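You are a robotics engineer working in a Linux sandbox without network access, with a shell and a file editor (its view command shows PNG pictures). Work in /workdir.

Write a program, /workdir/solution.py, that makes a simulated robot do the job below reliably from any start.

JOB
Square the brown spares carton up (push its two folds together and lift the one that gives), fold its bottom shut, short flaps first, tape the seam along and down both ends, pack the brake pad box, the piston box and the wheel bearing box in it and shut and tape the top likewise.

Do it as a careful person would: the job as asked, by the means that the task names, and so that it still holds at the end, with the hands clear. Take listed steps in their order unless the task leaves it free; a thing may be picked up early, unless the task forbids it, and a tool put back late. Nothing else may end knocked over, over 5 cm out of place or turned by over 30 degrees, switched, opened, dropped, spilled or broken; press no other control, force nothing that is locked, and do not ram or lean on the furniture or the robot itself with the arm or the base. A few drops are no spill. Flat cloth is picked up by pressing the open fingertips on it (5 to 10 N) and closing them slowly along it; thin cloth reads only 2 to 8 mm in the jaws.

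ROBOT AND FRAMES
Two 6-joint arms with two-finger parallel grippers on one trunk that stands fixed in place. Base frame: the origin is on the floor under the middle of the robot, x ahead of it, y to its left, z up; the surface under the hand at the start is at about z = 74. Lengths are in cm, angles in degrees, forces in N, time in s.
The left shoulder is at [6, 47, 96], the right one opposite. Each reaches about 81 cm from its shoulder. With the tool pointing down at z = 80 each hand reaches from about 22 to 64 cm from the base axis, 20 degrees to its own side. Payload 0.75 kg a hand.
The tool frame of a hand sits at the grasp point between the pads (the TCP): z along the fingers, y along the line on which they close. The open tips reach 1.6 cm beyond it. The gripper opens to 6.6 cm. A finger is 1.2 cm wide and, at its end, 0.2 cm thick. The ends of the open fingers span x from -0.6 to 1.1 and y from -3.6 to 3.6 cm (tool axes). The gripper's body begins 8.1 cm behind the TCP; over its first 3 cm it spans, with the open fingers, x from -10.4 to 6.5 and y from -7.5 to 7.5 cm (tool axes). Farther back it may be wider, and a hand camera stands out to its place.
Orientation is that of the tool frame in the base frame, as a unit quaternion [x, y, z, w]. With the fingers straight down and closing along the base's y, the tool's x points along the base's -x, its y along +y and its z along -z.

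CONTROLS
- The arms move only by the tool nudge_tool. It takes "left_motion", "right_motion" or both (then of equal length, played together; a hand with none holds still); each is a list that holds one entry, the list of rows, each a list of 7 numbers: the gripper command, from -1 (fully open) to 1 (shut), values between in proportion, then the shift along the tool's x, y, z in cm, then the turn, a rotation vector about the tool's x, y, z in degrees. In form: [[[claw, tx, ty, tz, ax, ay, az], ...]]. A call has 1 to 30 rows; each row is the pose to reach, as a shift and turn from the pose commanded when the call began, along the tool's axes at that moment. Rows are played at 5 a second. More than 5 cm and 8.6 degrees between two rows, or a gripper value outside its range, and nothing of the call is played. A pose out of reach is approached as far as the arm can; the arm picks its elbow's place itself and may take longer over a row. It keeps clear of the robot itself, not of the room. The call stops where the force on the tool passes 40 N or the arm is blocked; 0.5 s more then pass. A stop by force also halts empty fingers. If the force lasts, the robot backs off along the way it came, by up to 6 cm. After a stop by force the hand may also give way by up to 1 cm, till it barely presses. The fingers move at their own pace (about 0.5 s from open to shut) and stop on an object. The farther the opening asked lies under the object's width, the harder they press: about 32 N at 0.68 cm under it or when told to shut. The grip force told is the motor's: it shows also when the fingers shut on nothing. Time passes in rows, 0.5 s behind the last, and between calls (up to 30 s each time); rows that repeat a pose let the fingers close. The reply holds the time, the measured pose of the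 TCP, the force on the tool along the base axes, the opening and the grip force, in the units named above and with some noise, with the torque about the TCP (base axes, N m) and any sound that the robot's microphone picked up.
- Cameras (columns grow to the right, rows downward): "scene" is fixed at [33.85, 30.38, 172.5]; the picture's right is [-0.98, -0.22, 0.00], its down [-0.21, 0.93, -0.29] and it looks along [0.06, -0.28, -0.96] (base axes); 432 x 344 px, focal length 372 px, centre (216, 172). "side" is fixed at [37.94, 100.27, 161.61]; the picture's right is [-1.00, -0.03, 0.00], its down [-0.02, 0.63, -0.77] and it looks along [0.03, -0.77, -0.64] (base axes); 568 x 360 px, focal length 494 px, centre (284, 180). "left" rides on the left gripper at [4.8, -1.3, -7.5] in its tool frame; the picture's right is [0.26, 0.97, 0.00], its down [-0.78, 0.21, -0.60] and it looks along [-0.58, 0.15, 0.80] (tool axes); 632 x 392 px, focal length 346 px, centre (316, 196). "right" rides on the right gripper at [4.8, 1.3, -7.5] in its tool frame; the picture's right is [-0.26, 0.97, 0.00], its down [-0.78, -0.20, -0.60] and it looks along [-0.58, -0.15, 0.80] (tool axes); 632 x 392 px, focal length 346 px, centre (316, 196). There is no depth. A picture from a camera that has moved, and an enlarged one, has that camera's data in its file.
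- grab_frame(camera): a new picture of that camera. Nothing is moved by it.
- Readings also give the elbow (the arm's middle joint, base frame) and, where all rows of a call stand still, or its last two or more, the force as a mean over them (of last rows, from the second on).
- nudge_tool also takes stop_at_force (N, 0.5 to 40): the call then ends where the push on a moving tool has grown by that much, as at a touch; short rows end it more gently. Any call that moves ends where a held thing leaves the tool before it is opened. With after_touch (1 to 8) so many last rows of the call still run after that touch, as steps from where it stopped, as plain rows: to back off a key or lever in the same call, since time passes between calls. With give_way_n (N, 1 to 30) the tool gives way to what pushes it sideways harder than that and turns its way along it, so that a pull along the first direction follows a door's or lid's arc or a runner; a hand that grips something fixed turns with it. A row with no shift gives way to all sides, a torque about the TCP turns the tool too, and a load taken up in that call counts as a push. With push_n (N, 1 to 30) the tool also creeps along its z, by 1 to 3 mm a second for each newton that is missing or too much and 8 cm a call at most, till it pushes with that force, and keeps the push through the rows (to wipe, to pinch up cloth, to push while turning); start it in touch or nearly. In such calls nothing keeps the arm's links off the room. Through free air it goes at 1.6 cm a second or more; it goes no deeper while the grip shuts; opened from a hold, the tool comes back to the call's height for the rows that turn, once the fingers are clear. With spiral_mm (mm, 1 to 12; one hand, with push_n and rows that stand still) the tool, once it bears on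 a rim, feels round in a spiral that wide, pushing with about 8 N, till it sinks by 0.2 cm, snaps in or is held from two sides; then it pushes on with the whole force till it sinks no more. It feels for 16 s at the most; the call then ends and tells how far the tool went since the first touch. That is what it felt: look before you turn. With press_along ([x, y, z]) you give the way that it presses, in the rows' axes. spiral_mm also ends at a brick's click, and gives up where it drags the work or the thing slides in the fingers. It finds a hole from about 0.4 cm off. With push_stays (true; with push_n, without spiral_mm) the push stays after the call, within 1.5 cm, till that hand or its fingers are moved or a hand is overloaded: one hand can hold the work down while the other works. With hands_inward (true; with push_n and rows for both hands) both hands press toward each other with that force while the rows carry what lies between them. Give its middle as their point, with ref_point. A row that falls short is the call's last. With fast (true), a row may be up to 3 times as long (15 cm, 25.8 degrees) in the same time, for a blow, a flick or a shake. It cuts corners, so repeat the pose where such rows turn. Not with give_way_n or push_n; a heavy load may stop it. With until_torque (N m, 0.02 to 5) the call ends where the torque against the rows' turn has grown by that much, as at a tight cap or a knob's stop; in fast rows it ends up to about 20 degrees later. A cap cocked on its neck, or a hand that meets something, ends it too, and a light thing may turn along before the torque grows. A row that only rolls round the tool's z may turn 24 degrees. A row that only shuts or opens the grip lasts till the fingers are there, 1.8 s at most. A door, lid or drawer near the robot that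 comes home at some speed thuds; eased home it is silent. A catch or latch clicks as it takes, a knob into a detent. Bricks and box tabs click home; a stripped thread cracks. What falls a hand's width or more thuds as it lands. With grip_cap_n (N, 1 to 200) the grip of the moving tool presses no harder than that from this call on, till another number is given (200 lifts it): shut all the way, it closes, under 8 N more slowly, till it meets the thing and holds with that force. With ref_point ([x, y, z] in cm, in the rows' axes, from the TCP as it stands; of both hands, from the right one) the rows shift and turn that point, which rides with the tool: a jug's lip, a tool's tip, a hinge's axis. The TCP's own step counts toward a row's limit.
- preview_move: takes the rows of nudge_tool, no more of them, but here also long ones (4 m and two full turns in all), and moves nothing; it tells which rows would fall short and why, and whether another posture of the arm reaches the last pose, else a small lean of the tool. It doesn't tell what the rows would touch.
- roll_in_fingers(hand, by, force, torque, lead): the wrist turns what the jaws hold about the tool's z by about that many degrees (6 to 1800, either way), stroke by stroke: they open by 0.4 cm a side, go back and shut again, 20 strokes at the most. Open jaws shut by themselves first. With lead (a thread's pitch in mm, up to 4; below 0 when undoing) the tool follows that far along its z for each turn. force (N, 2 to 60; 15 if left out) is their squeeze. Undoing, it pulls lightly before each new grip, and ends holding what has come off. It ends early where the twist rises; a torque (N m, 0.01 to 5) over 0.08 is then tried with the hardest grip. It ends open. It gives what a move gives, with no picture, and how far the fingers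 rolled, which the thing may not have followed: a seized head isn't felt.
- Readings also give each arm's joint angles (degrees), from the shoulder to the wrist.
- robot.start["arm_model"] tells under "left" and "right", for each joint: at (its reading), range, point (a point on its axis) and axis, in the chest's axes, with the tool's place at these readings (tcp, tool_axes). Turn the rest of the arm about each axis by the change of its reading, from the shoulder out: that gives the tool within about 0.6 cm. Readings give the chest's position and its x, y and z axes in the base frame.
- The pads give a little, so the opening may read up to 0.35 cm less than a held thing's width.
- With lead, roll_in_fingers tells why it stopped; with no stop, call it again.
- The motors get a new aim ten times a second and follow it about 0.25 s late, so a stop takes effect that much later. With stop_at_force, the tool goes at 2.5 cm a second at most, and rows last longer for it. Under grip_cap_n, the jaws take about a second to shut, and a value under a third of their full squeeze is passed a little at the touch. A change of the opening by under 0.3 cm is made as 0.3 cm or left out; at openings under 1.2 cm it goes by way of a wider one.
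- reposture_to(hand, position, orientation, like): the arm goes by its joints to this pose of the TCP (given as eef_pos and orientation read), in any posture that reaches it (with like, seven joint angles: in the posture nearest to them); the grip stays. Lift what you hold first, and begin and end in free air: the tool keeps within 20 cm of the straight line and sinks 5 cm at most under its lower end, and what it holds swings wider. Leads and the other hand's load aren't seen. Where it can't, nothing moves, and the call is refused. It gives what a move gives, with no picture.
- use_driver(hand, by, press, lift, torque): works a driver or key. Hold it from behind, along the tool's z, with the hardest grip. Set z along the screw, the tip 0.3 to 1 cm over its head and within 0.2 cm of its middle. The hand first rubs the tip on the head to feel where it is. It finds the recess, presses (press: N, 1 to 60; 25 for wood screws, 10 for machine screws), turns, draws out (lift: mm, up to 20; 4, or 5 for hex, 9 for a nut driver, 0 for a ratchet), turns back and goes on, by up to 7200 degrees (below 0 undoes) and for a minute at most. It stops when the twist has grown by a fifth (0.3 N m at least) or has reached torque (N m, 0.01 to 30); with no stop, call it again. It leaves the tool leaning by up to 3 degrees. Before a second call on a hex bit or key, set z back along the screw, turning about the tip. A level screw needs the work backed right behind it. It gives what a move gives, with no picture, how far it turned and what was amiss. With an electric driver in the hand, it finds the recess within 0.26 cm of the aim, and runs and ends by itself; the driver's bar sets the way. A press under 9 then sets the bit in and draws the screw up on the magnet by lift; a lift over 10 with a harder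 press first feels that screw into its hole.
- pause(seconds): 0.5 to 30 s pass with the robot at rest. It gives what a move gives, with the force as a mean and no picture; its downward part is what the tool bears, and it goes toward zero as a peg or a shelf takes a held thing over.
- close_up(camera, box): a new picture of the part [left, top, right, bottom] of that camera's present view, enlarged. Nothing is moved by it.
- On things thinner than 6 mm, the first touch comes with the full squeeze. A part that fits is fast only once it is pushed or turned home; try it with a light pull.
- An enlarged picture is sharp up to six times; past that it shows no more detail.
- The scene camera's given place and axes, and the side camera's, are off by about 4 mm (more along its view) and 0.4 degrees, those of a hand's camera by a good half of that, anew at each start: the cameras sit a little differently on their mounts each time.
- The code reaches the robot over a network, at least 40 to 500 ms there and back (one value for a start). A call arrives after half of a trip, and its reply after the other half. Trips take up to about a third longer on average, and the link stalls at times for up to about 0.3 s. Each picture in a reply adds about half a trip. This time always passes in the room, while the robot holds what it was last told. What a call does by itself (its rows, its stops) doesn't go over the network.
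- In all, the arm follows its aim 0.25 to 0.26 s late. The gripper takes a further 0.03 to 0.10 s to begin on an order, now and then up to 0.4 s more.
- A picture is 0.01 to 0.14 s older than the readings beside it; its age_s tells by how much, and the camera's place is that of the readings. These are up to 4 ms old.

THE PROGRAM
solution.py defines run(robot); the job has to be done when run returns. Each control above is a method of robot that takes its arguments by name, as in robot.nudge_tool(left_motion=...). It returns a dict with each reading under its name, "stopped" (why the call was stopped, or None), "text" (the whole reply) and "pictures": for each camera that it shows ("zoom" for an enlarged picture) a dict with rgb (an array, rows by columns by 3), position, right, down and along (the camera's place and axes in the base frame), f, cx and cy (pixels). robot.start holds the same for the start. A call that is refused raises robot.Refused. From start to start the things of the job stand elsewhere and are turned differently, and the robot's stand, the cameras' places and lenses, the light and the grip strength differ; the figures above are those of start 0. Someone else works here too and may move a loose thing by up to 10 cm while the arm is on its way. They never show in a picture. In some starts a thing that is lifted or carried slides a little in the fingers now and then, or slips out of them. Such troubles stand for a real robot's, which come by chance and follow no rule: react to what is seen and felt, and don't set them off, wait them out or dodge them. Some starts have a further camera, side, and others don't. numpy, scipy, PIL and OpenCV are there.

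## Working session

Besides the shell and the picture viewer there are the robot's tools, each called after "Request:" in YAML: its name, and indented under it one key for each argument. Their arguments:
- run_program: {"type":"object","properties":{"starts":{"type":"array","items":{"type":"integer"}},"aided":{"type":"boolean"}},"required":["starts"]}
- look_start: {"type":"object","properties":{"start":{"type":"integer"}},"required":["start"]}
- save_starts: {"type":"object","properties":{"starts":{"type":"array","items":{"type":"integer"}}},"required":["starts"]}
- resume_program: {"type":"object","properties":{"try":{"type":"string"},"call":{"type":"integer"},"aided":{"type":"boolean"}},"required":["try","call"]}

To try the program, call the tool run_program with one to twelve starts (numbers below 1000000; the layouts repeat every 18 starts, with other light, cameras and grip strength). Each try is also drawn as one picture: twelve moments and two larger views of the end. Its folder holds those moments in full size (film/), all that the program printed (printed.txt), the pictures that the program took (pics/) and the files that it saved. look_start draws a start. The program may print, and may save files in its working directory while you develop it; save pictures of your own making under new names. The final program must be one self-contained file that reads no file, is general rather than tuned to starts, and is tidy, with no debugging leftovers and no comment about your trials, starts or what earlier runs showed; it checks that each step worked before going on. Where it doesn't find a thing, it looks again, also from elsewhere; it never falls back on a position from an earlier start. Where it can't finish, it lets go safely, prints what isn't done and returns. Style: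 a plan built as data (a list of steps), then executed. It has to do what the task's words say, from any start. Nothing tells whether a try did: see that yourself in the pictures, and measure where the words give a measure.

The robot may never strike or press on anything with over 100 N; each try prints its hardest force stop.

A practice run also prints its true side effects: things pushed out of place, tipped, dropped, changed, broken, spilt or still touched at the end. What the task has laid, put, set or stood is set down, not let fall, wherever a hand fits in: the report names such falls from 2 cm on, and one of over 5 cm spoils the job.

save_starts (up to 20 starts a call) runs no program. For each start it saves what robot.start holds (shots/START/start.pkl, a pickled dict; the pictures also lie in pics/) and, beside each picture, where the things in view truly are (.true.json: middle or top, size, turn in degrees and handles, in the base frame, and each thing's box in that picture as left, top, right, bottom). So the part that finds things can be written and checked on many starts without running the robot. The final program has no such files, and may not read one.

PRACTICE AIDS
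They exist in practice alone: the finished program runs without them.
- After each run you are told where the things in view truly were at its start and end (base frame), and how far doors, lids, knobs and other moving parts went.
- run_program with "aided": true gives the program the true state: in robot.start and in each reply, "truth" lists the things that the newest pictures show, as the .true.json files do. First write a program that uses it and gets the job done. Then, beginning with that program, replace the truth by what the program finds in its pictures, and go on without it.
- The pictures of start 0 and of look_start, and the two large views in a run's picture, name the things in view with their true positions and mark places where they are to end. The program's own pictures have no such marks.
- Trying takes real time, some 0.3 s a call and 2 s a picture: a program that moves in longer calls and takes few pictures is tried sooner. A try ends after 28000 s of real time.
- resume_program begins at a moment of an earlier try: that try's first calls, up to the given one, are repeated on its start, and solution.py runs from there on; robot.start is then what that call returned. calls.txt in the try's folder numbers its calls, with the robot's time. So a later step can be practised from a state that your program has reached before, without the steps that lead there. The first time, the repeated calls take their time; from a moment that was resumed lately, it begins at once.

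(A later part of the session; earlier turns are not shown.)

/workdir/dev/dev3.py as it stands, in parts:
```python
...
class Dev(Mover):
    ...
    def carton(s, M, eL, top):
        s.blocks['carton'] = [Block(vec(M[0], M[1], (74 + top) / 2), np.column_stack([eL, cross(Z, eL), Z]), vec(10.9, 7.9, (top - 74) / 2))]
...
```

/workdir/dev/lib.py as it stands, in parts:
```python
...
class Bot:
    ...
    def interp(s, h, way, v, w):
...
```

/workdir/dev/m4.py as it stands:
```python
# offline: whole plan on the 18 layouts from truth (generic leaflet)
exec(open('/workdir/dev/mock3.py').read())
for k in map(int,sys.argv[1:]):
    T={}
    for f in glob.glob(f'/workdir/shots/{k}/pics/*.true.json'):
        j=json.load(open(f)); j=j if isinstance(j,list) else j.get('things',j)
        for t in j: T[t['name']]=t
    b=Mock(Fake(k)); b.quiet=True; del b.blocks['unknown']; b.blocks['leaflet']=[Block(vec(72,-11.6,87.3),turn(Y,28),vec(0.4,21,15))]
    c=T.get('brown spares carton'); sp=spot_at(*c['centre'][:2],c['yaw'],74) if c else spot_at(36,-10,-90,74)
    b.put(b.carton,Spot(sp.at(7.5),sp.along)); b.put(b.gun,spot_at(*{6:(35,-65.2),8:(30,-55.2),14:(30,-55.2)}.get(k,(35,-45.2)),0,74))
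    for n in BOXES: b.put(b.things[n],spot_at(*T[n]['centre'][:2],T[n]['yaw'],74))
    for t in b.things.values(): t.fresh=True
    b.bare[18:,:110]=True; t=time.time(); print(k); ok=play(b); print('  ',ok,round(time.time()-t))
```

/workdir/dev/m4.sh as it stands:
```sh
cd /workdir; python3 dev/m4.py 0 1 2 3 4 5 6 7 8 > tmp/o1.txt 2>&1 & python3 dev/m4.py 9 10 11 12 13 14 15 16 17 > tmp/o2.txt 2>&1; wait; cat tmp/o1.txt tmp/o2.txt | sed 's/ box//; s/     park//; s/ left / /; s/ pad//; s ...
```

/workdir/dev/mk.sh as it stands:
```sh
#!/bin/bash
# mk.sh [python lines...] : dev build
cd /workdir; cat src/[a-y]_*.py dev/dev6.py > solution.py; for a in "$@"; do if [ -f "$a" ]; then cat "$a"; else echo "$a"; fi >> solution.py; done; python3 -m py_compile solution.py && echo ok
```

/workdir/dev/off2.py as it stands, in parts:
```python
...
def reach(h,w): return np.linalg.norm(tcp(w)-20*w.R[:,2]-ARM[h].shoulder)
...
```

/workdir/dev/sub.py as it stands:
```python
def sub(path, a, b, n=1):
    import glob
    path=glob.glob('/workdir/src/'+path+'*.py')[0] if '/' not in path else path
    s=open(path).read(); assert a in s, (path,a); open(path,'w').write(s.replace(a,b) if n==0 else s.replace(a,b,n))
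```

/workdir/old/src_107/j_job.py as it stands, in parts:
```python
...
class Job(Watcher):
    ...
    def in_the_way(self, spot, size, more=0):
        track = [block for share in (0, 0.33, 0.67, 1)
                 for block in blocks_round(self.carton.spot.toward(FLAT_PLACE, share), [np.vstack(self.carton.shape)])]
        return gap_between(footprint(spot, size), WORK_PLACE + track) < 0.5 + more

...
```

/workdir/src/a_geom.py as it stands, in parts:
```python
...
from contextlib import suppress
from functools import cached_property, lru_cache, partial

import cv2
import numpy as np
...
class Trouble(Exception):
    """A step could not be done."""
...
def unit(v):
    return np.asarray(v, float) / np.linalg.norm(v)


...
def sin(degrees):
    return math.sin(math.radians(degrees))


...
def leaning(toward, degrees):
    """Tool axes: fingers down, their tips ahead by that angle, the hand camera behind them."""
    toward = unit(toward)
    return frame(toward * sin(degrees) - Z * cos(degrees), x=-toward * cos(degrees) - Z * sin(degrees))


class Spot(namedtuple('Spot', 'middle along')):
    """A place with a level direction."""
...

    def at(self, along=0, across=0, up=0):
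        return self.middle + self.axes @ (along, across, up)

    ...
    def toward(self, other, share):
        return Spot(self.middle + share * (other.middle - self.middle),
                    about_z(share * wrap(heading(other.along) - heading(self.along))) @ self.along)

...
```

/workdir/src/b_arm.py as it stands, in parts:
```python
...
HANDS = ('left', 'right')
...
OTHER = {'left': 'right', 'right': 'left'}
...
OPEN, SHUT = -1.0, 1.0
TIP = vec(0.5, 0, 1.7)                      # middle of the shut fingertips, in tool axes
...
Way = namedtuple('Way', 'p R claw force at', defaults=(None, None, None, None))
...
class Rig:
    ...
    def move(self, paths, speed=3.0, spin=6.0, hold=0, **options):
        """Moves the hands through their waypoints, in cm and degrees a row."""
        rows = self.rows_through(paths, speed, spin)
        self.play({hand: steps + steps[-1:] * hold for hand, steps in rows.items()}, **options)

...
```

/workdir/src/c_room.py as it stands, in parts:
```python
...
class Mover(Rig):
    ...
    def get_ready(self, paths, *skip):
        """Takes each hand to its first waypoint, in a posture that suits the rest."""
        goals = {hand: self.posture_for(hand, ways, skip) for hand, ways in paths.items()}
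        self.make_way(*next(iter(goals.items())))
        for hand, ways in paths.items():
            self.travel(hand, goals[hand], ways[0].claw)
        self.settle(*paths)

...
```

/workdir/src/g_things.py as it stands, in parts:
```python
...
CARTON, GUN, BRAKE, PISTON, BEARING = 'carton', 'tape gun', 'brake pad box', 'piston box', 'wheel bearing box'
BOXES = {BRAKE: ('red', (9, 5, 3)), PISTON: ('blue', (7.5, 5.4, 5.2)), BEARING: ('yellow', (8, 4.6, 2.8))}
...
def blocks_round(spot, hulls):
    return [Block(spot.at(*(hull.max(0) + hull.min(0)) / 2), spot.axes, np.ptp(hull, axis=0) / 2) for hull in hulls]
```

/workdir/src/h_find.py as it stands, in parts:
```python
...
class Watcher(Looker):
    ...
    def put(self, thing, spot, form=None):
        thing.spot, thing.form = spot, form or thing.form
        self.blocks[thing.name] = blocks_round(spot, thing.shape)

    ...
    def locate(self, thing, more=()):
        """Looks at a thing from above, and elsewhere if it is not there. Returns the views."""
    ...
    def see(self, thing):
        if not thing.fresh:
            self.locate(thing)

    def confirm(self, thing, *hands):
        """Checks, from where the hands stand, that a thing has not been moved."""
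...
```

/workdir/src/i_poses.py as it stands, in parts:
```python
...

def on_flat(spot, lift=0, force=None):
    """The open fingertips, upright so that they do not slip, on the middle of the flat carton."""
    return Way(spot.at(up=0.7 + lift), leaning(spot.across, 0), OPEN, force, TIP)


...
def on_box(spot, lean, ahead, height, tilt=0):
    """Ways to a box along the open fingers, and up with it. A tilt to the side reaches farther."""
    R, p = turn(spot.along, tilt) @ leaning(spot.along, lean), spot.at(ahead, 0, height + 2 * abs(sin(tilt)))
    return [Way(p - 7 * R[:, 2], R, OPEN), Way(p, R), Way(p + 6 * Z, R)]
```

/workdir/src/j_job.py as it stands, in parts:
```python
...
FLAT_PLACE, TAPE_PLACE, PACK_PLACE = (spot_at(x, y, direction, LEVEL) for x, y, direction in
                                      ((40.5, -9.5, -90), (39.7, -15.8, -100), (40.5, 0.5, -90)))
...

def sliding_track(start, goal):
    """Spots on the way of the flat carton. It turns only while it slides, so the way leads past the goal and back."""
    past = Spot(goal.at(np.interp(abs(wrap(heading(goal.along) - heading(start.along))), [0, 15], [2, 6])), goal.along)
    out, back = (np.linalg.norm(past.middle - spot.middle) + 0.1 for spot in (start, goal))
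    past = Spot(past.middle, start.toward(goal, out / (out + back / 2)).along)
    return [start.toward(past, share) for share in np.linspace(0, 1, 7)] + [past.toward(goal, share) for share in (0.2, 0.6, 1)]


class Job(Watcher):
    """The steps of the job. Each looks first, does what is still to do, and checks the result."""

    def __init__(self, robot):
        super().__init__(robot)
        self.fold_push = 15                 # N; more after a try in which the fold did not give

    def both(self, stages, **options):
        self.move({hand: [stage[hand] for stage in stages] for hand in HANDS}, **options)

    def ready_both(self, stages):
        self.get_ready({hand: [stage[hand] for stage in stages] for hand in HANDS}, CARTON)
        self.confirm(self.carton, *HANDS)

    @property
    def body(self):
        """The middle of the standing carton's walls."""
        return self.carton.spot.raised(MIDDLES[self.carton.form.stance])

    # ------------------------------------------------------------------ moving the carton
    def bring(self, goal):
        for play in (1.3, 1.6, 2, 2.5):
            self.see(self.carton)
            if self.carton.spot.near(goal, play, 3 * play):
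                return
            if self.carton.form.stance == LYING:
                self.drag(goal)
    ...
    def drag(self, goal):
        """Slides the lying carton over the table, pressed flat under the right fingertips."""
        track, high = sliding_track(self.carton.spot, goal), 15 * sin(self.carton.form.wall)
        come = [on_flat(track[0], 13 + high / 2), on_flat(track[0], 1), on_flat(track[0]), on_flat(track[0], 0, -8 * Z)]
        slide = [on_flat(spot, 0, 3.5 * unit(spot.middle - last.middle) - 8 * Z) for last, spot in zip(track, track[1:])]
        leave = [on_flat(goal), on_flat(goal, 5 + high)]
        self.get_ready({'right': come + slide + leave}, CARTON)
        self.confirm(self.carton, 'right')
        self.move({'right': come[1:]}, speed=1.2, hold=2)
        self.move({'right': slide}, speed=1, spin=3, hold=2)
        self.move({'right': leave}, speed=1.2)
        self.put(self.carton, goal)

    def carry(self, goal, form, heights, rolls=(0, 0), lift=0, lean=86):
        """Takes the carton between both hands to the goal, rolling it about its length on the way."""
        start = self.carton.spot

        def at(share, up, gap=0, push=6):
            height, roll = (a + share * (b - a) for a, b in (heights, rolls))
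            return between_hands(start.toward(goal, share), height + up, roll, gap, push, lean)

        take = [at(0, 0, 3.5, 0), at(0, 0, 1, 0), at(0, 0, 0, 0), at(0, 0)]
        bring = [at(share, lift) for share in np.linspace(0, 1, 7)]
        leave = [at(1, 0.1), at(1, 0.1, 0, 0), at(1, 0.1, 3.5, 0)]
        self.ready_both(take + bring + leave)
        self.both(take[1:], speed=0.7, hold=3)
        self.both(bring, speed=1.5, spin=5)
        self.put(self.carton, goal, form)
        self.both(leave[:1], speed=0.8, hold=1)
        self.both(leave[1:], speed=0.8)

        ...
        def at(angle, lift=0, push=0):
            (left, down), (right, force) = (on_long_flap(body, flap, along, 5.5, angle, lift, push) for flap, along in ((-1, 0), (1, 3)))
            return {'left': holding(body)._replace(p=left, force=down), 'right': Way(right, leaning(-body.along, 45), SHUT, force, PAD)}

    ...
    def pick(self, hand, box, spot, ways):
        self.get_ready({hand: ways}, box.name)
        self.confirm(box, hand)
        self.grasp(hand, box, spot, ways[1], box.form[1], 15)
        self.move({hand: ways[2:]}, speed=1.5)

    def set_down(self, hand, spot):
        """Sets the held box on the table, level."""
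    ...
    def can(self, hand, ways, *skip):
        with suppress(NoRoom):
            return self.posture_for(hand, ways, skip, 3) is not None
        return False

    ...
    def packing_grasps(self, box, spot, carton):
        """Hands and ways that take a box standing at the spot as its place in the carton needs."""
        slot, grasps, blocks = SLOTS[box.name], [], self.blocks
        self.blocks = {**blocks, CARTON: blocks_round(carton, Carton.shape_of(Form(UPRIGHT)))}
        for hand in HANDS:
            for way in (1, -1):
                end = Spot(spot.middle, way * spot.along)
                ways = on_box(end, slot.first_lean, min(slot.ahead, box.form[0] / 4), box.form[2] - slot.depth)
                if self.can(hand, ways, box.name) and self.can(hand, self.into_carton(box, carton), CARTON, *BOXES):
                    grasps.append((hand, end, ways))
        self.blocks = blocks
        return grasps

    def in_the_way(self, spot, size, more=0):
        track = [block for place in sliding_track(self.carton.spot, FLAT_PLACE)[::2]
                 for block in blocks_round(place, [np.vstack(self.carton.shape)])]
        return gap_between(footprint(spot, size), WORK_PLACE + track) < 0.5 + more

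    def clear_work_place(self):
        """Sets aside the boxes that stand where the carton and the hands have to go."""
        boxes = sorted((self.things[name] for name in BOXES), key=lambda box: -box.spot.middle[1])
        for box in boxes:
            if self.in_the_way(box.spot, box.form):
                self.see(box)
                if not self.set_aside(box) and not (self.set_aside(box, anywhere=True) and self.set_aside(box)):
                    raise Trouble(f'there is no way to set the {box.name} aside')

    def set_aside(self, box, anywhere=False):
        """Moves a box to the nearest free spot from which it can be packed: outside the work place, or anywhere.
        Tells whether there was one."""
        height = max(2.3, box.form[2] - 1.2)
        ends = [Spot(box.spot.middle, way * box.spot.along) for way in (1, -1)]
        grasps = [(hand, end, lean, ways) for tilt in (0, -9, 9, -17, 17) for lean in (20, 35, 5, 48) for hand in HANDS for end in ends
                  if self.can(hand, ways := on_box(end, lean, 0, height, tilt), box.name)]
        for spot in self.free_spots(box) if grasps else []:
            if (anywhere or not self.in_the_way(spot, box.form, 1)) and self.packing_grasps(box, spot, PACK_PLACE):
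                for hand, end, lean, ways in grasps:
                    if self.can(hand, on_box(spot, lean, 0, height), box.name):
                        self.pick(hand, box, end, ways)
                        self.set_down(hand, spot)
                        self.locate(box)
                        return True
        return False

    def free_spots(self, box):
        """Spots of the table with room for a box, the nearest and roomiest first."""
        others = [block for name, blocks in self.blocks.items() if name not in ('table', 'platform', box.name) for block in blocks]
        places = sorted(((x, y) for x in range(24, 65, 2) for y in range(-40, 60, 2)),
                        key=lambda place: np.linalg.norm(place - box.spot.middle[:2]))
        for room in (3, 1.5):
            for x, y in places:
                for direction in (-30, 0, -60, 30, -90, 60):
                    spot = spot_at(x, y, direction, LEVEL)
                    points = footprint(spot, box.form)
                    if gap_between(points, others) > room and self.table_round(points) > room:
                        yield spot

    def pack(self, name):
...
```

Request:
resume_program:
  try: "102_start8"
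  call: 113
  aided: true

```text
start 8: the program ran to its end; ended at 224 s after 25 calls; force stops 0; side effects: spares carton back is still touched; picture: runs/112_start8/film.png
truly, at the start (base frame, cm): brown spares carton middle [50.2, -10.9, 74.2], turned -123.0 degrees; brake pad box middle [58.5, 6.6, 75.5], turned -30.0 degrees; brown spares carton inside top [46.5, -8.5, 81.8], turned -123.0 degrees; piston box middle [35.2, 24.1, 76.6], turned 68.0 degrees; wheel bearing box middle [37.0, 9.6, 75.4], turned -108.0 degrees; brown spares carton back bottom flap middle [34.5, -18.6, 75.1], turned to 0.0 degrees (shut 90.0, open 0.0); brown spares carton back wall middle [42.0, -23.5, 75.1], turned to 178.0 degrees (shut 90.0, open 0.0); brown spares carton right bottom flap middle [33.2, -21.3, 74.4], turned to -0.0 degrees (shut 90.0, open 0.0); brown spares carton front bottom flap middle [42.8, -6.1, 74.2], turned to 0.0 degrees (shut 90.0, open 0.0); brown spares carton left bottom flap middle [44.7, -3.8, 74.8], turned to 0.0 degrees (shut 90.0, open 0.0); brown spares carton left wall middle [51.8, -8.4, 74.8], turned to 2.0 degrees (shut 90.0, open 0.0); brown spares carton back top flap middle [49.4, -28.3, 75.1], turned to 0.0 degrees (shut 90.0, open 0.0); brown spares carton front top flap middle [57.6, -15.8, 74.2], turned to 0.0 degrees (shut 90.0, open 0.0); brown spares carton left top flap middle [58.9, -13.1, 74.8], turned to 0.0 degrees (shut 90.0, open 0.0); leaflet middle [74.7, -29.4, 87.3], turned -98.0 degrees; red tape gun middle [44.4, -53.5, 76.9], turned 0.0 degrees
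truly, at the end (base frame, cm): brown spares carton middle [42.5, -2.6, 74.2], turned -99.0 degrees; brake pad box middle [62.6, 18.1, 75.5], turned -59.0 degrees; brown spares carton inside top [38.1, -1.9, 81.8], turned -99.0 degrees; piston box middle [36.2, 31.8, 76.6], turned -1.0 degrees; wheel bearing box middle [52.3, 17.9, 75.4], turned 119.0 degrees; brown spares carton back wall middle [40.1, -17.4, 75.1], turned to 178.0 degrees (shut 90.0, open 0.0); brown spares carton left wall middle [43.0, 0.3, 74.8], turned to 2.0 degrees (shut 90.0, open 0.0); brown spares carton front bottom flap middle [33.7, -1.2, 74.2], turned to 0.0 degrees (shut 90.0, open 0.0); brown spares carton back bottom flap middle [31.3, -16.0, 75.1], turned to 0.0 degrees (shut 90.0, open 0.0); brown spares carton front top flap middle [51.3, -4.1, 74.2], turned to 0.0 degrees (shut 90.0, open 0.0); brown spares carton back top flap middle [48.8, -18.9, 75.1], turned to 0.0 degrees (shut 90.0, open 0.0); brown spares carton left bottom flap middle [34.6, 1.7, 74.8], turned to 0.0 degrees (shut 90.0, open 0.0); brown spares carton left top flap middle [51.4, -1.1, 74.8], turned to 0.0 degrees (shut 90.0, open 0.0); leaflet middle [74.7, -29.4, 87.3], turned -98.0 degrees; red tape gun middle [44.4, -53.5, 76.9], turned 0.0 degrees
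truly, parts that move: brown spares carton back bottom flap turns from 90 (shut) to 0 (open) degrees: 0 at the start, 0 to 0 on the way, 0 at the end; brown spares carton back wall turns from 90 (shut) to 0 (open) degrees: 178 at the start, 178 to 178 on the way, 178 at the end; brown spares carton right bottom flap turns from 90 (shut) to 0 (open) degrees: -0 at the start, -0 to -0 on the way, -0 at the end; brown spares carton front bottom flap turns from 90 (shut) to 0 (open) degrees: 0 at the start, 0 to 0 on the way, 0 at the end; brown spares carton left bottom flap turns from 90 (shut) to 0 (open) degrees: 0 at the start, 0 to 0 on the way, 0 at the end; brown spares carton left wall turns from 90 (shut) to 0 (open) degrees: 2 at the start, 2 to 2 on the way, 2 at the end; brown spares carton back top flap turns from 90 (shut) to 0 (open) degrees: 0 at the start, 0 to 0 on the way, 0 at the end; brown spares carton front top flap turns from 90 (shut) to 0 (open) degrees: 0 at the start, 0 to 0 on the way, 0 at the end
```

```bash
cd /workdir && for r in runs/112_*; do echo $r; cut -c1-200 $r/log.txt | sed 's/W(2) b(0 0 0 0) t(0 0 0 0)//' | head -13; done
```

```text
runs/112_start8
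resumed 204.8 204.7
== 2 [204.8] square the carton up
  [213.7] (45.7 -17.1 -123.1) hand 56.5 tilt (0.2 0.2) tipz [74.97, 75.0] C(46.1 -17.2 74.7) y-123  |r e(0.2 0.1 0.3) F(-1 -1 22)
  [214.8] (44.8 -16.9 -119.6) hand 60.5 tilt (0.5 0.5) tipz [74.98, 75.07] C(45.7 -17.1 74.7) y-122  |r e(0.5 -0.0 0.3) F(9 2 12)
  [215.8] (44.0 -16.6 -116.0) hand 64.3 tilt (0.7 0.5) tipz [74.99, 75.08] C(44.6 -16.8 74.7) y-119  |r e(0.2 0.1 0.3) F(8 2 14)
  [216.9] (43.1 -16.3 -112.4) hand 67.9 tilt (0.6 0.7) tipz [75.01, 75.11] C(43.9 -16.6 74.7) y-117  |r e(0.2 0.1 0.4) F(8 2 14)
  [218.0] (42.2 -16.0 -108.9) hand 71.2 tilt (0.9 0.6) tipz [75.01, 75.11] C(43.2 -16.3 74.7) y-115  |r e(0.3 0.0 0.4) F(9 2 14)
  [219.1] (41.4 -15.8 -105.3) hand 75.3 tilt (0.4 0.4) tipz [75.02, 75.08] C(42.2 -15.9 74.7) y-112  |r e(0.1 0.2 0.4) F(9 3 14)
  [220.2] (40.5 -15.5 -101.7) hand 78.7 tilt (0.6 0.6) tipz [75.02, 75.1] C(41.5 -15.8 74.7) y-110  |r e(0.2 0.1 0.4) F(8 2 14)
  [221.3] (40.5 -14.3 -99.4) hand 81.2 tilt (0.3 0.0) tipz [75.01, 75.01] C(41.1 -14.5 74.7) y-108  |r e(-0.1 0.2 0.3) F(0 -5 16)
  [222.5] (40.5 -11.9 -94.7) hand 85.5 tilt (0.3 0.1) tipz [75.0, 75.01] C(41.2 -12.1 74.7) y-104  |r e(-0.1 0.1 0.3) F(-4 -7 18)
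  [223.8] (40.5 -9.5 -90.0) hand 89.6 tilt (-0.1 -0.1) tipz [74.97, 74.96] C(41.3 -10.0 74.7) y-99  |r e(-0.1 -0.2 0.3) F(-5 -10 20)
CRASH Traceback (most recent call last):
```

```bash
cd /workdir && python3 - <<'E'
import sys; sys.path.insert(0,'dev')
from sub import sub
sub('i_','''def on_flat(spot, lift=0, force=None):
    """The open fingertips, upright so that they do not slip, on the middle of the flat carton."""
    return Way(spot.at(up=0.7 + lift), leaning(spot.across, 0), OPEN, force, TIP)
''','''def on_flat(spot, along, lift=0, force=None):
    """The open fingertips on the flat carton, upright so that they do not slip."""
    return Way(spot.at(along, -1.5, 0.7 + lift), leaning(spot.across, 0), OPEN, force, TIP)
''')
s=open('src/j_job.py').read(); a=s.index('        """Slides the lying carton'); b=s.index('    def carry(')
s=s[:a]+'''        """Slides the lying carton over the table, pressed flat: with both hands, or with the right where the left does not reach."""
        start, high, paths = self.carton.spot, 15 * sin(self.carton.form.wall), {}
        for hand, along in (('right', 8), ('left', -13)):
            pull = 2.5 * unit(goal.at(along) - start.at(along))
            ways = [on_flat(start, along, 11 + high / 2), on_flat(start, along, 1), on_flat(start, along),
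                    on_flat(start, along, 0, -7 * Z), *[on_flat(start.toward(goal, share), along, 0, pull - 7 * Z)
                                                        for share in np.linspace(0.05, 1, 6)],
                    on_flat(goal, along), on_flat(goal, along, 5 + high)]
            if hand == 'right' or self.can(hand, ways, CARTON):
                paths[hand] = ways
        self.get_ready(paths, CARTON)
        self.confirm(self.carton, *paths)
        for first, last in ((1, 4), (4, -2), (-2, None)):
            self.move({hand: ways[first:last] for hand, ways in paths.items()}, speed=1.1, spin=3, hold=1)
        self.put(self.carton, goal)

'''+s[b:]
a=s.index('def sliding_track'); b=s.index('class Job(')
s=s[:a]+s[b:]
open('src/j_job.py','w').write(s)
sub('j_','''        track = [block for place in sliding_track(self.carton.spot, FLAT_PLACE)[::2]
                 for block in blocks_round(place, [np.vstack(self.carton.shape)])]
''','''        track = [block for share in (0, 0.33, 0.67, 1)
                 for block in blocks_round(self.carton.spot.toward(FLAT_PLACE, share), [np.vstack(self.carton.shape)])]
''')
sub('j_','''        grasps = [(hand, end, lean, ways) for tilt in (0, -9, 9, -17, 17) for lean in (20, 35, 5, 48) for hand in HANDS for end in ends
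                  if self.can(hand, ways := on_box(end, lean, 0, height, tilt), box.name)]
''','''        grasps = [(hand, end, lean, ways) for tilt in (0, -9, 9, -17, 17, -25, 25) for lean in (20, 35, 5, 48) for hand in HANDS
                  for end in ends if self.can(hand, ways := on_box(end, lean, 0, height, tilt), box.name)]
''')
E
dev/mk.sh "FROM='102_'" "UNTIL=3" "TRIES=1" "Dev.lift_fold=lambda s: 1/0"; python3 dev/park.py 102_start9
```

```text
ok
102_start9 [('carto', '(42 -20 -70)'), ('tape ', '(35 -65 -0)'), ('brake', '(30 6 48)'), ('pisto', '(57 -0 82)'), ('wheel', '(44 7 29)')]
     park wheel bearing box left (44 7) -> (52 18) -60
     park brake pad box left (30 6) -> (30 18) -90
     park piston box left (57 -0) -> (62 10) -30
```

Request:
resume_program:
  try: "102_start8"
  call: 113
  aided: true

```text
start 8: the program ran to its end; ended at 276 s after 44 calls; force stops 0; side effects: none; picture: runs/113_start8/film.png
truly, at the start (base frame, cm): brown spares carton middle [50.2, -10.9, 74.2], turned -123.0 degrees; brake pad box middle [58.5, 6.6, 75.5], turned -30.0 degrees; brown spares carton inside top [46.5, -8.5, 81.8], turned -123.0 degrees; piston box middle [35.2, 24.1, 76.6], turned 68.0 degrees; wheel bearing box middle [37.0, 9.6, 75.4], turned -108.0 degrees; brown spares carton back bottom flap middle [34.5, -18.6, 75.1], turned to 0.0 degrees (shut 90.0, open 0.0); brown spares carton back wall middle [42.0, -23.5, 75.1], turned to 178.0 degrees (shut 90.0, open 0.0); brown spares carton right bottom flap middle [33.2, -21.3, 74.4], turned to -0.0 degrees (shut 90.0, open 0.0); brown spares carton front bottom flap middle [42.8, -6.1, 74.2], turned to 0.0 degrees (shut 90.0, open 0.0); brown spares carton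 left bottom flap middle [44.7, -3.8, 74.8], turned to 0.0 degrees (shut 90.0, open 0.0); brown spares carton left wall middle [51.8, -8.4, 74.8], turned to 2.0 degrees (shut 90.0, open 0.0); brown spares carton back top flap middle [49.4, -28.3, 75.1], turned to 0.0 degrees (shut 90.0, open 0.0); brown spares carton front top flap middle [57.6, -15.8, 74.2], turned to 0.0 degrees (shut 90.0, open 0.0); brown spares carton left top flap middle [58.9, -13.1, 74.8], turned to 0.0 degrees (shut 90.0, open 0.0); leaflet middle [74.7, -29.4, 87.3], turned -98.0 degrees; red tape gun middle [44.4, -53.5, 76.9], turned 0.0 degrees
truly, at the end (base frame, cm): brown spares carton middle [45.8, -3.6, 74.2], turned -111.0 degrees; brake pad box middle [62.6, 18.1, 75.5], turned -59.0 degrees; brown spares carton inside top [41.6, -2.0, 81.8], turned -111.0 degrees; piston box middle [36.2, 31.8, 76.6], turned -1.0 degrees; wheel bearing box middle [52.3, 17.9, 75.4], turned 119.0 degrees; brown spares carton back wall middle [40.5, -17.6, 75.1], turned to 178.0 degrees (shut 90.0, open 0.0); brown spares carton back bottom flap middle [32.2, -14.4, 75.1], turned to 0.0 degrees (shut 90.0, open 0.0); brown spares carton right bottom flap middle [31.5, -17.4, 74.4], turned to 0.0 degrees (shut 90.0, open 0.0); brown spares carton back top flap middle [48.8, -20.7, 75.1], turned to 0.0 degrees (shut 90.0, open 0.0); brown spares carton front bottom flap middle [37.5, -0.4, 74.2], turned to 0.0 degrees (shut 90.0, open 0.0); brown spares carton front top flap middle [54.1, -6.7, 74.2], turned to 0.0 degrees (shut 90.0, open 0.0); brown spares carton left wall middle [46.8, -0.7, 74.8], turned to 2.0 degrees (shut 90.0, open 0.0); brown spares carton left bottom flap middle [38.9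, 2.3, 74.8], turned to -0.0 degrees (shut 90.0, open 0.0); brown spares carton left top flap middle [54.8, -3.7, 74.8], turned to -0.0 degrees (shut 90.0, open 0.0); leaflet middle [74.7, -29.4, 87.3], turned -98.0 degrees; red tape gun middle [44.4, -53.5, 76.9], turned 0.0 degrees
truly, parts that move: brown spares carton back bottom flap turns from 90 (shut) to 0 (open) degrees: 0 at the start, 0 to 0 on the way, 0 at the end; brown spares carton back wall turns from 90 (shut) to 0 (open) degrees: 178 at the start, 178 to 178 on the way, 178 at the end; brown spares carton right bottom flap turns from 90 (shut) to 0 (open) degrees: -0 at the start, -0 to -0 on the way, 0 at the end; brown spares carton front bottom flap turns from 90 (shut) to 0 (open) degrees: 0 at the start, 0 to 0 on the way, 0 at the end; brown spares carton left bottom flap turns from 90 (shut) to 0 (open) degrees: 0 at the start, 0 to 0 on the way, -0 at the end; brown spares carton left wall turns from 90 (shut) to 0 (open) degrees: 2 at the start, 2 to 2 on the way, 2 at the end; brown spares carton back top flap turns from 90 (shut) to 0 (open) degrees: 0 at the start, 0 to 0 on the way, 0 at the end; brown spares carton front top flap turns from 90 (shut) to 0 (open) degrees: 0 at the start, 0 to 0 on the way, 0 at the end
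reached step 2 of 13
```

```bash
cd /workdir && for r in runs/113_*; do echo $r; cut -c1-200 $r/log.txt | sed 's/W(2) b(0 0 0 0) t(0 0 0 0)//' | head -9; done
```

```text
runs/113_start8
resumed 204.8 204.7
== 2 [204.8] square the carton up
  [210] v29 confirm carton 0/83250 err(-0.38 0.08 -0.14)
  [226] v31 ok carton (2 0 0 0) (43.0 -10.8 -111.7) err(-0.34 0.14 -0.69) mis 0.006 firm 2373 next (7 0 0 0) -1463 
  [228] v32 confirm carton 0/82467 err(-0.34 0.14 -0.69)
  [242] v34 ok carton (2 0 0 0) (42.9 -10.6 -111.2) err(-0.35 0.14 -0.18) mis 0.005 firm 2149 next (7 0 0 0) -1397 
  [246] v35 confirm carton 0/82736 err(-0.35 0.14 -0.18)
  [259] v37 ok carton (2 0 0 0) (42.8 -10.6 -111.6) err(-0.32 0.17 -0.59) mis 0.006 firm 2287 next (7 0 0 0) -1402 
  [263] v38 confirm carton 0/82719 err(-0.32 0.17 -0.59)
```

```bash
cd /workdir && python3 - <<'E'
import sys; sys.path.insert(0,'dev')
from sub import sub
sub('i_','def on_flat(spot, along, lift=0, force=None):','def on_flat(point, spot, lift=0, force=None):')
sub('i_','Way(spot.at(along, -1.5, 0.7 + lift)','Way(spot.at(*point, 0.7 + lift)')
s=open('src/j_job.py').read(); a=s.index("        for hand, along in (('right', 8)"); b=s.index("            if hand == 'right' or self.can")
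s=s[:a]+'''        for hand, point in (('right', (5, 0)), ('left', (-16, -6))):
            at, pull = partial(on_flat, point), 2.5 * unit(goal.at(*point) - start.at(*point))
            ways = [at(start, 11 + high / 2), at(start, 1), at(start), at(start, 0, -7 * Z),
                    *[at(start.toward(goal, share), 0, pull - 7 * Z) for share in np.linspace(0.05, 1, 6)], at(goal), at(goal, 5 + high)]
'''+s[b:]
a=s.index("    def clear_work_place"); b=s.index("    def free_spots")
s=s[:a]+'''    def clear_work_place(self):
        """Sets aside the boxes that stand where the carton and the hands have to go."""
        boxes = sorted((self.things[name] for name in BOXES), key=lambda box: -box.spot.middle[1])
        for box in boxes:
            if self.in_the_way(box.spot, box.form):
                self.see(box)
                self.set_aside(box, lambda spot: not self.in_the_way(spot, box.form, 1))

    def set_aside(self, box, allowed):
        """Moves a box to an allowed spot from which it can be packed. One hand may pass it to the other by way of the table."""
        def final(hand, spot):
            return allowed(spot) and self.packing_grasps(box, spot, PACK_PLACE)

        def passing(hand, spot):
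            return any(self.can(OTHER[hand], on_box(end, 20, 0, box.form[2] - 2), box.name) for end in spot.both_ways)

        for tilts in ([0], [-9, 9], [-17, 17]):
            if self.shift(box, tilts, final) or self.shift(box, tilts, passing) and self.shift(box, [0], final):
                return
        raise Trouble(f'there is no way to set the {box.name} aside')

    def shift(self, box, tilts, suits):
        """Moves a box to the nearest free spot that suits. Tells whether there was one."""
        height, grasps = max(2.3, box.form[2] - 1.2), {}
        for ahead, lean, hand, end, tilt in product((0, -box.form[0] / 4), (20, 35, 5, 48), HANDS, box.spot.both_ways, tilts):
            if self.can(hand, ways := on_box(end, lean, ahead, height, tilt), box.name):
                grasps.setdefault((hand, lean), (end, ahead, ways))
        for spot in self.free_spots(box) if grasps else []:
            for (hand, lean), (end, ahead, ways) in grasps.items():
                if self.can(hand, on_box(spot, lean, ahead, height), box.name):
                    if not suits(hand, spot):
                        break
                    self.pick(hand, box, end, ways)
                    self.set_down(hand, spot)
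                    self.locate(box)
                    return True
        return False

'''+s[b:]
open('src/j_job.py','w').write(s)
sub('j_','(-30, 0, -60, 30, -90, 60):','(-30, 0, -60, 30, -90, 60, 90):')
sub('j_','self.set_aside(box, anywhere=True)\n        grasps','self.set_aside(box, lambda spot: True)\n        grasps')
sub('j_','''            for way in (1, -1):
                end = Spot(spot.middle, way * spot.along)
''','''            for end in spot.both_ways:
''')
sub('a_','''    def at(self, along=0''','''    @property
    def both_ways(self):
        return self, Spot(self.middle, -self.along)

    def at(self, along=0''')
sub('a_','from functools import cached_property, lru_cache, partial\n','from functools import cached_property, lru_cache, partial\nfrom itertools import product\n')
E
dev/mk.sh "FROM='102_'" "UNTIL=3" "TRIES=1" "Dev.lift_fold=lambda s: 1/0"; time python3 dev/park.py 102_start9 102_start7 102_start3 102_start4 102_start5 102_start6
```

```text
ok
102_start9 [('carto', '(42 -20 -70)'), ('tape ', '(35 -65 -0)'), ('brake', '(30 6 48)'), ('pisto', '(57 -0 82)'), ('wheel', '(44 7 29)')]
     park wheel bearing box left (44 7) -> (52 18) -60
     park brake pad box left (30 6) -> (30 18) -90
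     park piston box right (57 -0) -> (46 8) 30
     park piston box left (46 8) -> (62 10) -30
102_start7 [('carto', '(46 -18 -103)'), ('tape ', '(45 -50 0)'), ('brake', '(38 9 137)'), ('pisto', '(57 10 20)'), ('wheel', '(60 23 40)')]
     park piston box left (57 10) -> (62 10) -30
     park brake pad box left (38 9) -> (40 32) 0
102_start3 [('carto', '(41 -19 -84)'), ('tape ', '(41 -60 0)'), ('brake', '(32 6 80)'), ('pisto', '(52 17 4)'), ('wheel', '(53 5 -7)')]
     park brake pad box left (32 6) -> (36 32) 0
     park wheel bearing box left (53 5) -> (64 16) -30
102_start4 [('carto', '(41 -15 -85)'), ('tape ', '(39 -61 -1)'), ('brake', '(35 12 23)'), ('pisto', '(51 12 3)'), ('wheel', '(62 7 134)')]
     park piston box left (51 12) -> (52 18) -90
     park brake pad box left (35 12) -> (36 32) 0
102_start5 [('carto', '(41 -18 -76)'), ('tape ', '(41 -50 0)'), ('brake', '(33 9 80)'), ('pisto', '(42 28 59)'), ('wheel', '(55 10 36)')]
     park piston box left (42 28) -> (42 32) 0
     park wheel bearing box left (55 10) -> (58 14) -30
     park brake pad box left (33 9) -> (52 26) -90
102_start6 [('carto', '(39 -32 -87)'), ('tape ', '(40 -65 -0)'), ('brake', '(33 3 -9)'), ('pisto', '(45 1 98)'), ('wheel', '(55 -2 162)')]
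     park brake pad box left (33 3) -> (52 18) -90
     park piston box left (45 1) -> (62 10) -30
     park wheel bearing box left (55 -2) -> (62 20) 0
real	0m25.466s
user	0m26.264s
sys	0m2.173s
```

Request:
resume_program:
  try: "102_start8"
  call: 113
  aided: true

```text
start 8: the program ran to its end; ended at 226 s after 12 calls; force stops 0; side effects: none; picture: runs/114_start8/film.png
truly, at the start (base frame, cm): brown spares carton middle [50.2, -10.9, 74.2], turned -123.0 degrees; brake pad box middle [58.5, 6.6, 75.5], turned -30.0 degrees; brown spares carton inside top [46.5, -8.5, 81.8], turned -123.0 degrees; piston box middle [35.2, 24.1, 76.6], turned 68.0 degrees; wheel bearing box middle [37.0, 9.6, 75.4], turned -108.0 degrees; brown spares carton back bottom flap middle [34.5, -18.6, 75.1], turned to 0.0 degrees (shut 90.0, open 0.0); brown spares carton back wall middle [42.0, -23.5, 75.1], turned to 178.0 degrees (shut 90.0, open 0.0); brown spares carton right bottom flap middle [33.2, -21.3, 74.4], turned to -0.0 degrees (shut 90.0, open 0.0); brown spares carton front bottom flap middle [42.8, -6.1, 74.2], turned to 0.0 degrees (shut 90.0, open 0.0); brown spares carton left bottom flap middle [44.7, -3.8, 74.8], turned to 0.0 degrees (shut 90.0, open 0.0); brown spares carton left wall middle [51.8, -8.4, 74.8], turned to 2.0 degrees (shut 90.0, open 0.0); brown spares carton back top flap middle [49.4, -28.3, 75.1], turned to 0.0 degrees (shut 90.0, open 0.0); brown spares carton front top flap middle [57.6, -15.8, 74.2], turned to 0.0 degrees (shut 90.0, open 0.0); brown spares carton left top flap middle [58.9, -13.1, 74.8], turned to 0.0 degrees (shut 90.0, open 0.0); leaflet middle [74.7, -29.4, 87.3], turned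 -98.0 degrees; red tape gun middle [44.4, -53.5, 76.9], turned 0.0 degrees
truly, at the end (base frame, cm): brown spares carton middle [41.6, -2.5, 74.2], turned -91.0 degrees; brake pad box middle [62.6, 18.1, 75.5], turned -59.0 degrees; brown spares carton inside top [37.1, -2.4, 81.8], turned -91.0 degrees; piston box middle [36.2, 31.8, 76.6], turned -1.0 degrees; wheel bearing box middle [52.3, 17.9, 75.4], turned 119.0 degrees; brown spares carton left bottom flap middle [33.1, 0.7, 74.8], turned to 0.0 degrees (shut 90.0, open 0.0); brown spares carton back bottom flap middle [32.4, -17.3, 75.1], turned to 0.0 degrees (shut 90.0, open 0.0); brown spares carton back wall middle [41.3, -17.5, 75.1], turned to 178.0 degrees (shut 90.0, open 0.0); brown spares carton left wall middle [41.6, 0.5, 74.8], turned to 2.0 degrees (shut 90.0, open 0.0); brown spares carton front bottom flap middle [32.7, -2.3, 74.2], turned to 0.0 degrees (shut 90.0, open 0.0); brown spares carton back top flap middle [50.2, -17.6, 75.1], turned to 0.0 degrees (shut 90.0, open 0.0); brown spares carton left top flap middle [50.1, 0.4, 74.8], turned to 0.0 degrees (shut 90.0, open 0.0); brown spares carton front top flap middle [50.4, -2.6, 74.2], turned to 0.0 degrees (shut 90.0, open 0.0)
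truly, parts that move: brown spares carton back bottom flap turns from 90 (shut) to 0 (open) degrees: 0 at the start, 0 to 0 on the way, 0 at the end; brown spares carton back wall turns from 90 (shut) to 0 (open) degrees: 178 at the start, 178 to 178 on the way, 178 at the end; brown spares carton right bottom flap turns from 90 (shut) to 0 (open) degrees: -0 at the start, -0 to -0 on the way, -0 at the end; brown spares carton front bottom flap turns from 90 (shut) to 0 (open) degrees: 0 at the start, 0 to 0 on the way, 0 at the end; brown spares carton left bottom flap turns from 90 (shut) to 0 (open) degrees: 0 at the start, 0 to 0 on the way, 0 at the end; brown spares carton left wall turns from 90 (shut) to 0 (open) degrees: 2 at the start, 2 to 2 on the way, 2 at the end; brown spares carton back top flap turns from 90 (shut) to 0 (open) degrees: 0 at the start, 0 to 0 on the way, 0 at the end; brown spares carton front top flap turns from 90 (shut) to 0 (open) degrees: 0 at the start, 0 to 0 on the way, 0 at the end
```

```bash
cd /workdir && for r in runs/114_*; do echo $r; cut -c1-200 $r/log.txt | sed 's/W(2) b(0 0 0 0) t(0 0 0 0)//' | head -9; done
```

```text
runs/114_start8
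resumed 204.8 204.7
== 2 [204.8] square the carton up
  [210] v29 confirm carton 0/89803 err(-0.38 0.08 -0.14)
  [225] v31 ok carton (2 0 0 0) (41.1 -9.8 -91.6) err(-0.38 0.17 -0.59) mis 0.016 firm 1279 next (7 0 0 0) -718 
CRASH Traceback (most recent call last):
  File "solution.py", line 1867, in run
    try: main(b)
         ~~~~^^^
  File "solution.py", line 1861, in main
```

```bash
cd /workdir && python3 - <<'E'
import sys; sys.path.insert(0,'dev')
from sub import sub
sub('i_','''    return Way(body.at(along, across, 5.25 + up), R @ give.T''','''    across += np.interp(push[0], [-5, 0], [-0.4, 0.7])
    return Way(body.at(along, across, 5.25 + up), R @ give.T''')
sub('i_','''the handle ahead by the slant; allows for the grip's give."""''','''the handle ahead by the slant.
    Allows for the give of the grip, and of the wrist, which sets the roller aside."""''')
E
df -h /workdir | tail -1; du -sh runs; bash dev/m4.sh | cut -c1-200 | grep -v True; dev/mk.sh "TRIES=3"
```

```text
/dev/vda        252G  4.3G   77G   6% /
2.8G	runs
 
ok
```

```bash
cd /workdir && ls && wc -l src/*.py solution.py && tail -5 solution.py && ls runs | tail -3
```

```text
__pycache__
cal
dev
old
pics
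runs
shots
solution.py
src
start0
tmp
   129 src/a_geom.py
   260 src/b_arm.py
   142 src/c_room.py
   120 src/d_cal.py
    75 src/e_fit.py
    99 src/f_look.py
   114 src/g_things.py
   166 src/h_find.py
    85 src/i_poses.py
   527 src/j_job.py
    28 src/y_plan.py
    11 src/z_run.py
  1873 solution.py
  3629 total
    try: main(b)
    except Trouble as e: print('TROUBLE', e, traceback.format_exc()[-500:])
    except Exception as e: print('CRASH', traceback.format_exc()[-1500:])
    print('real', round(time.time() - t), 'clock', b.reply['clock']); b.dump()
TRIES=3
112_start8
113_start8
114_start8
```

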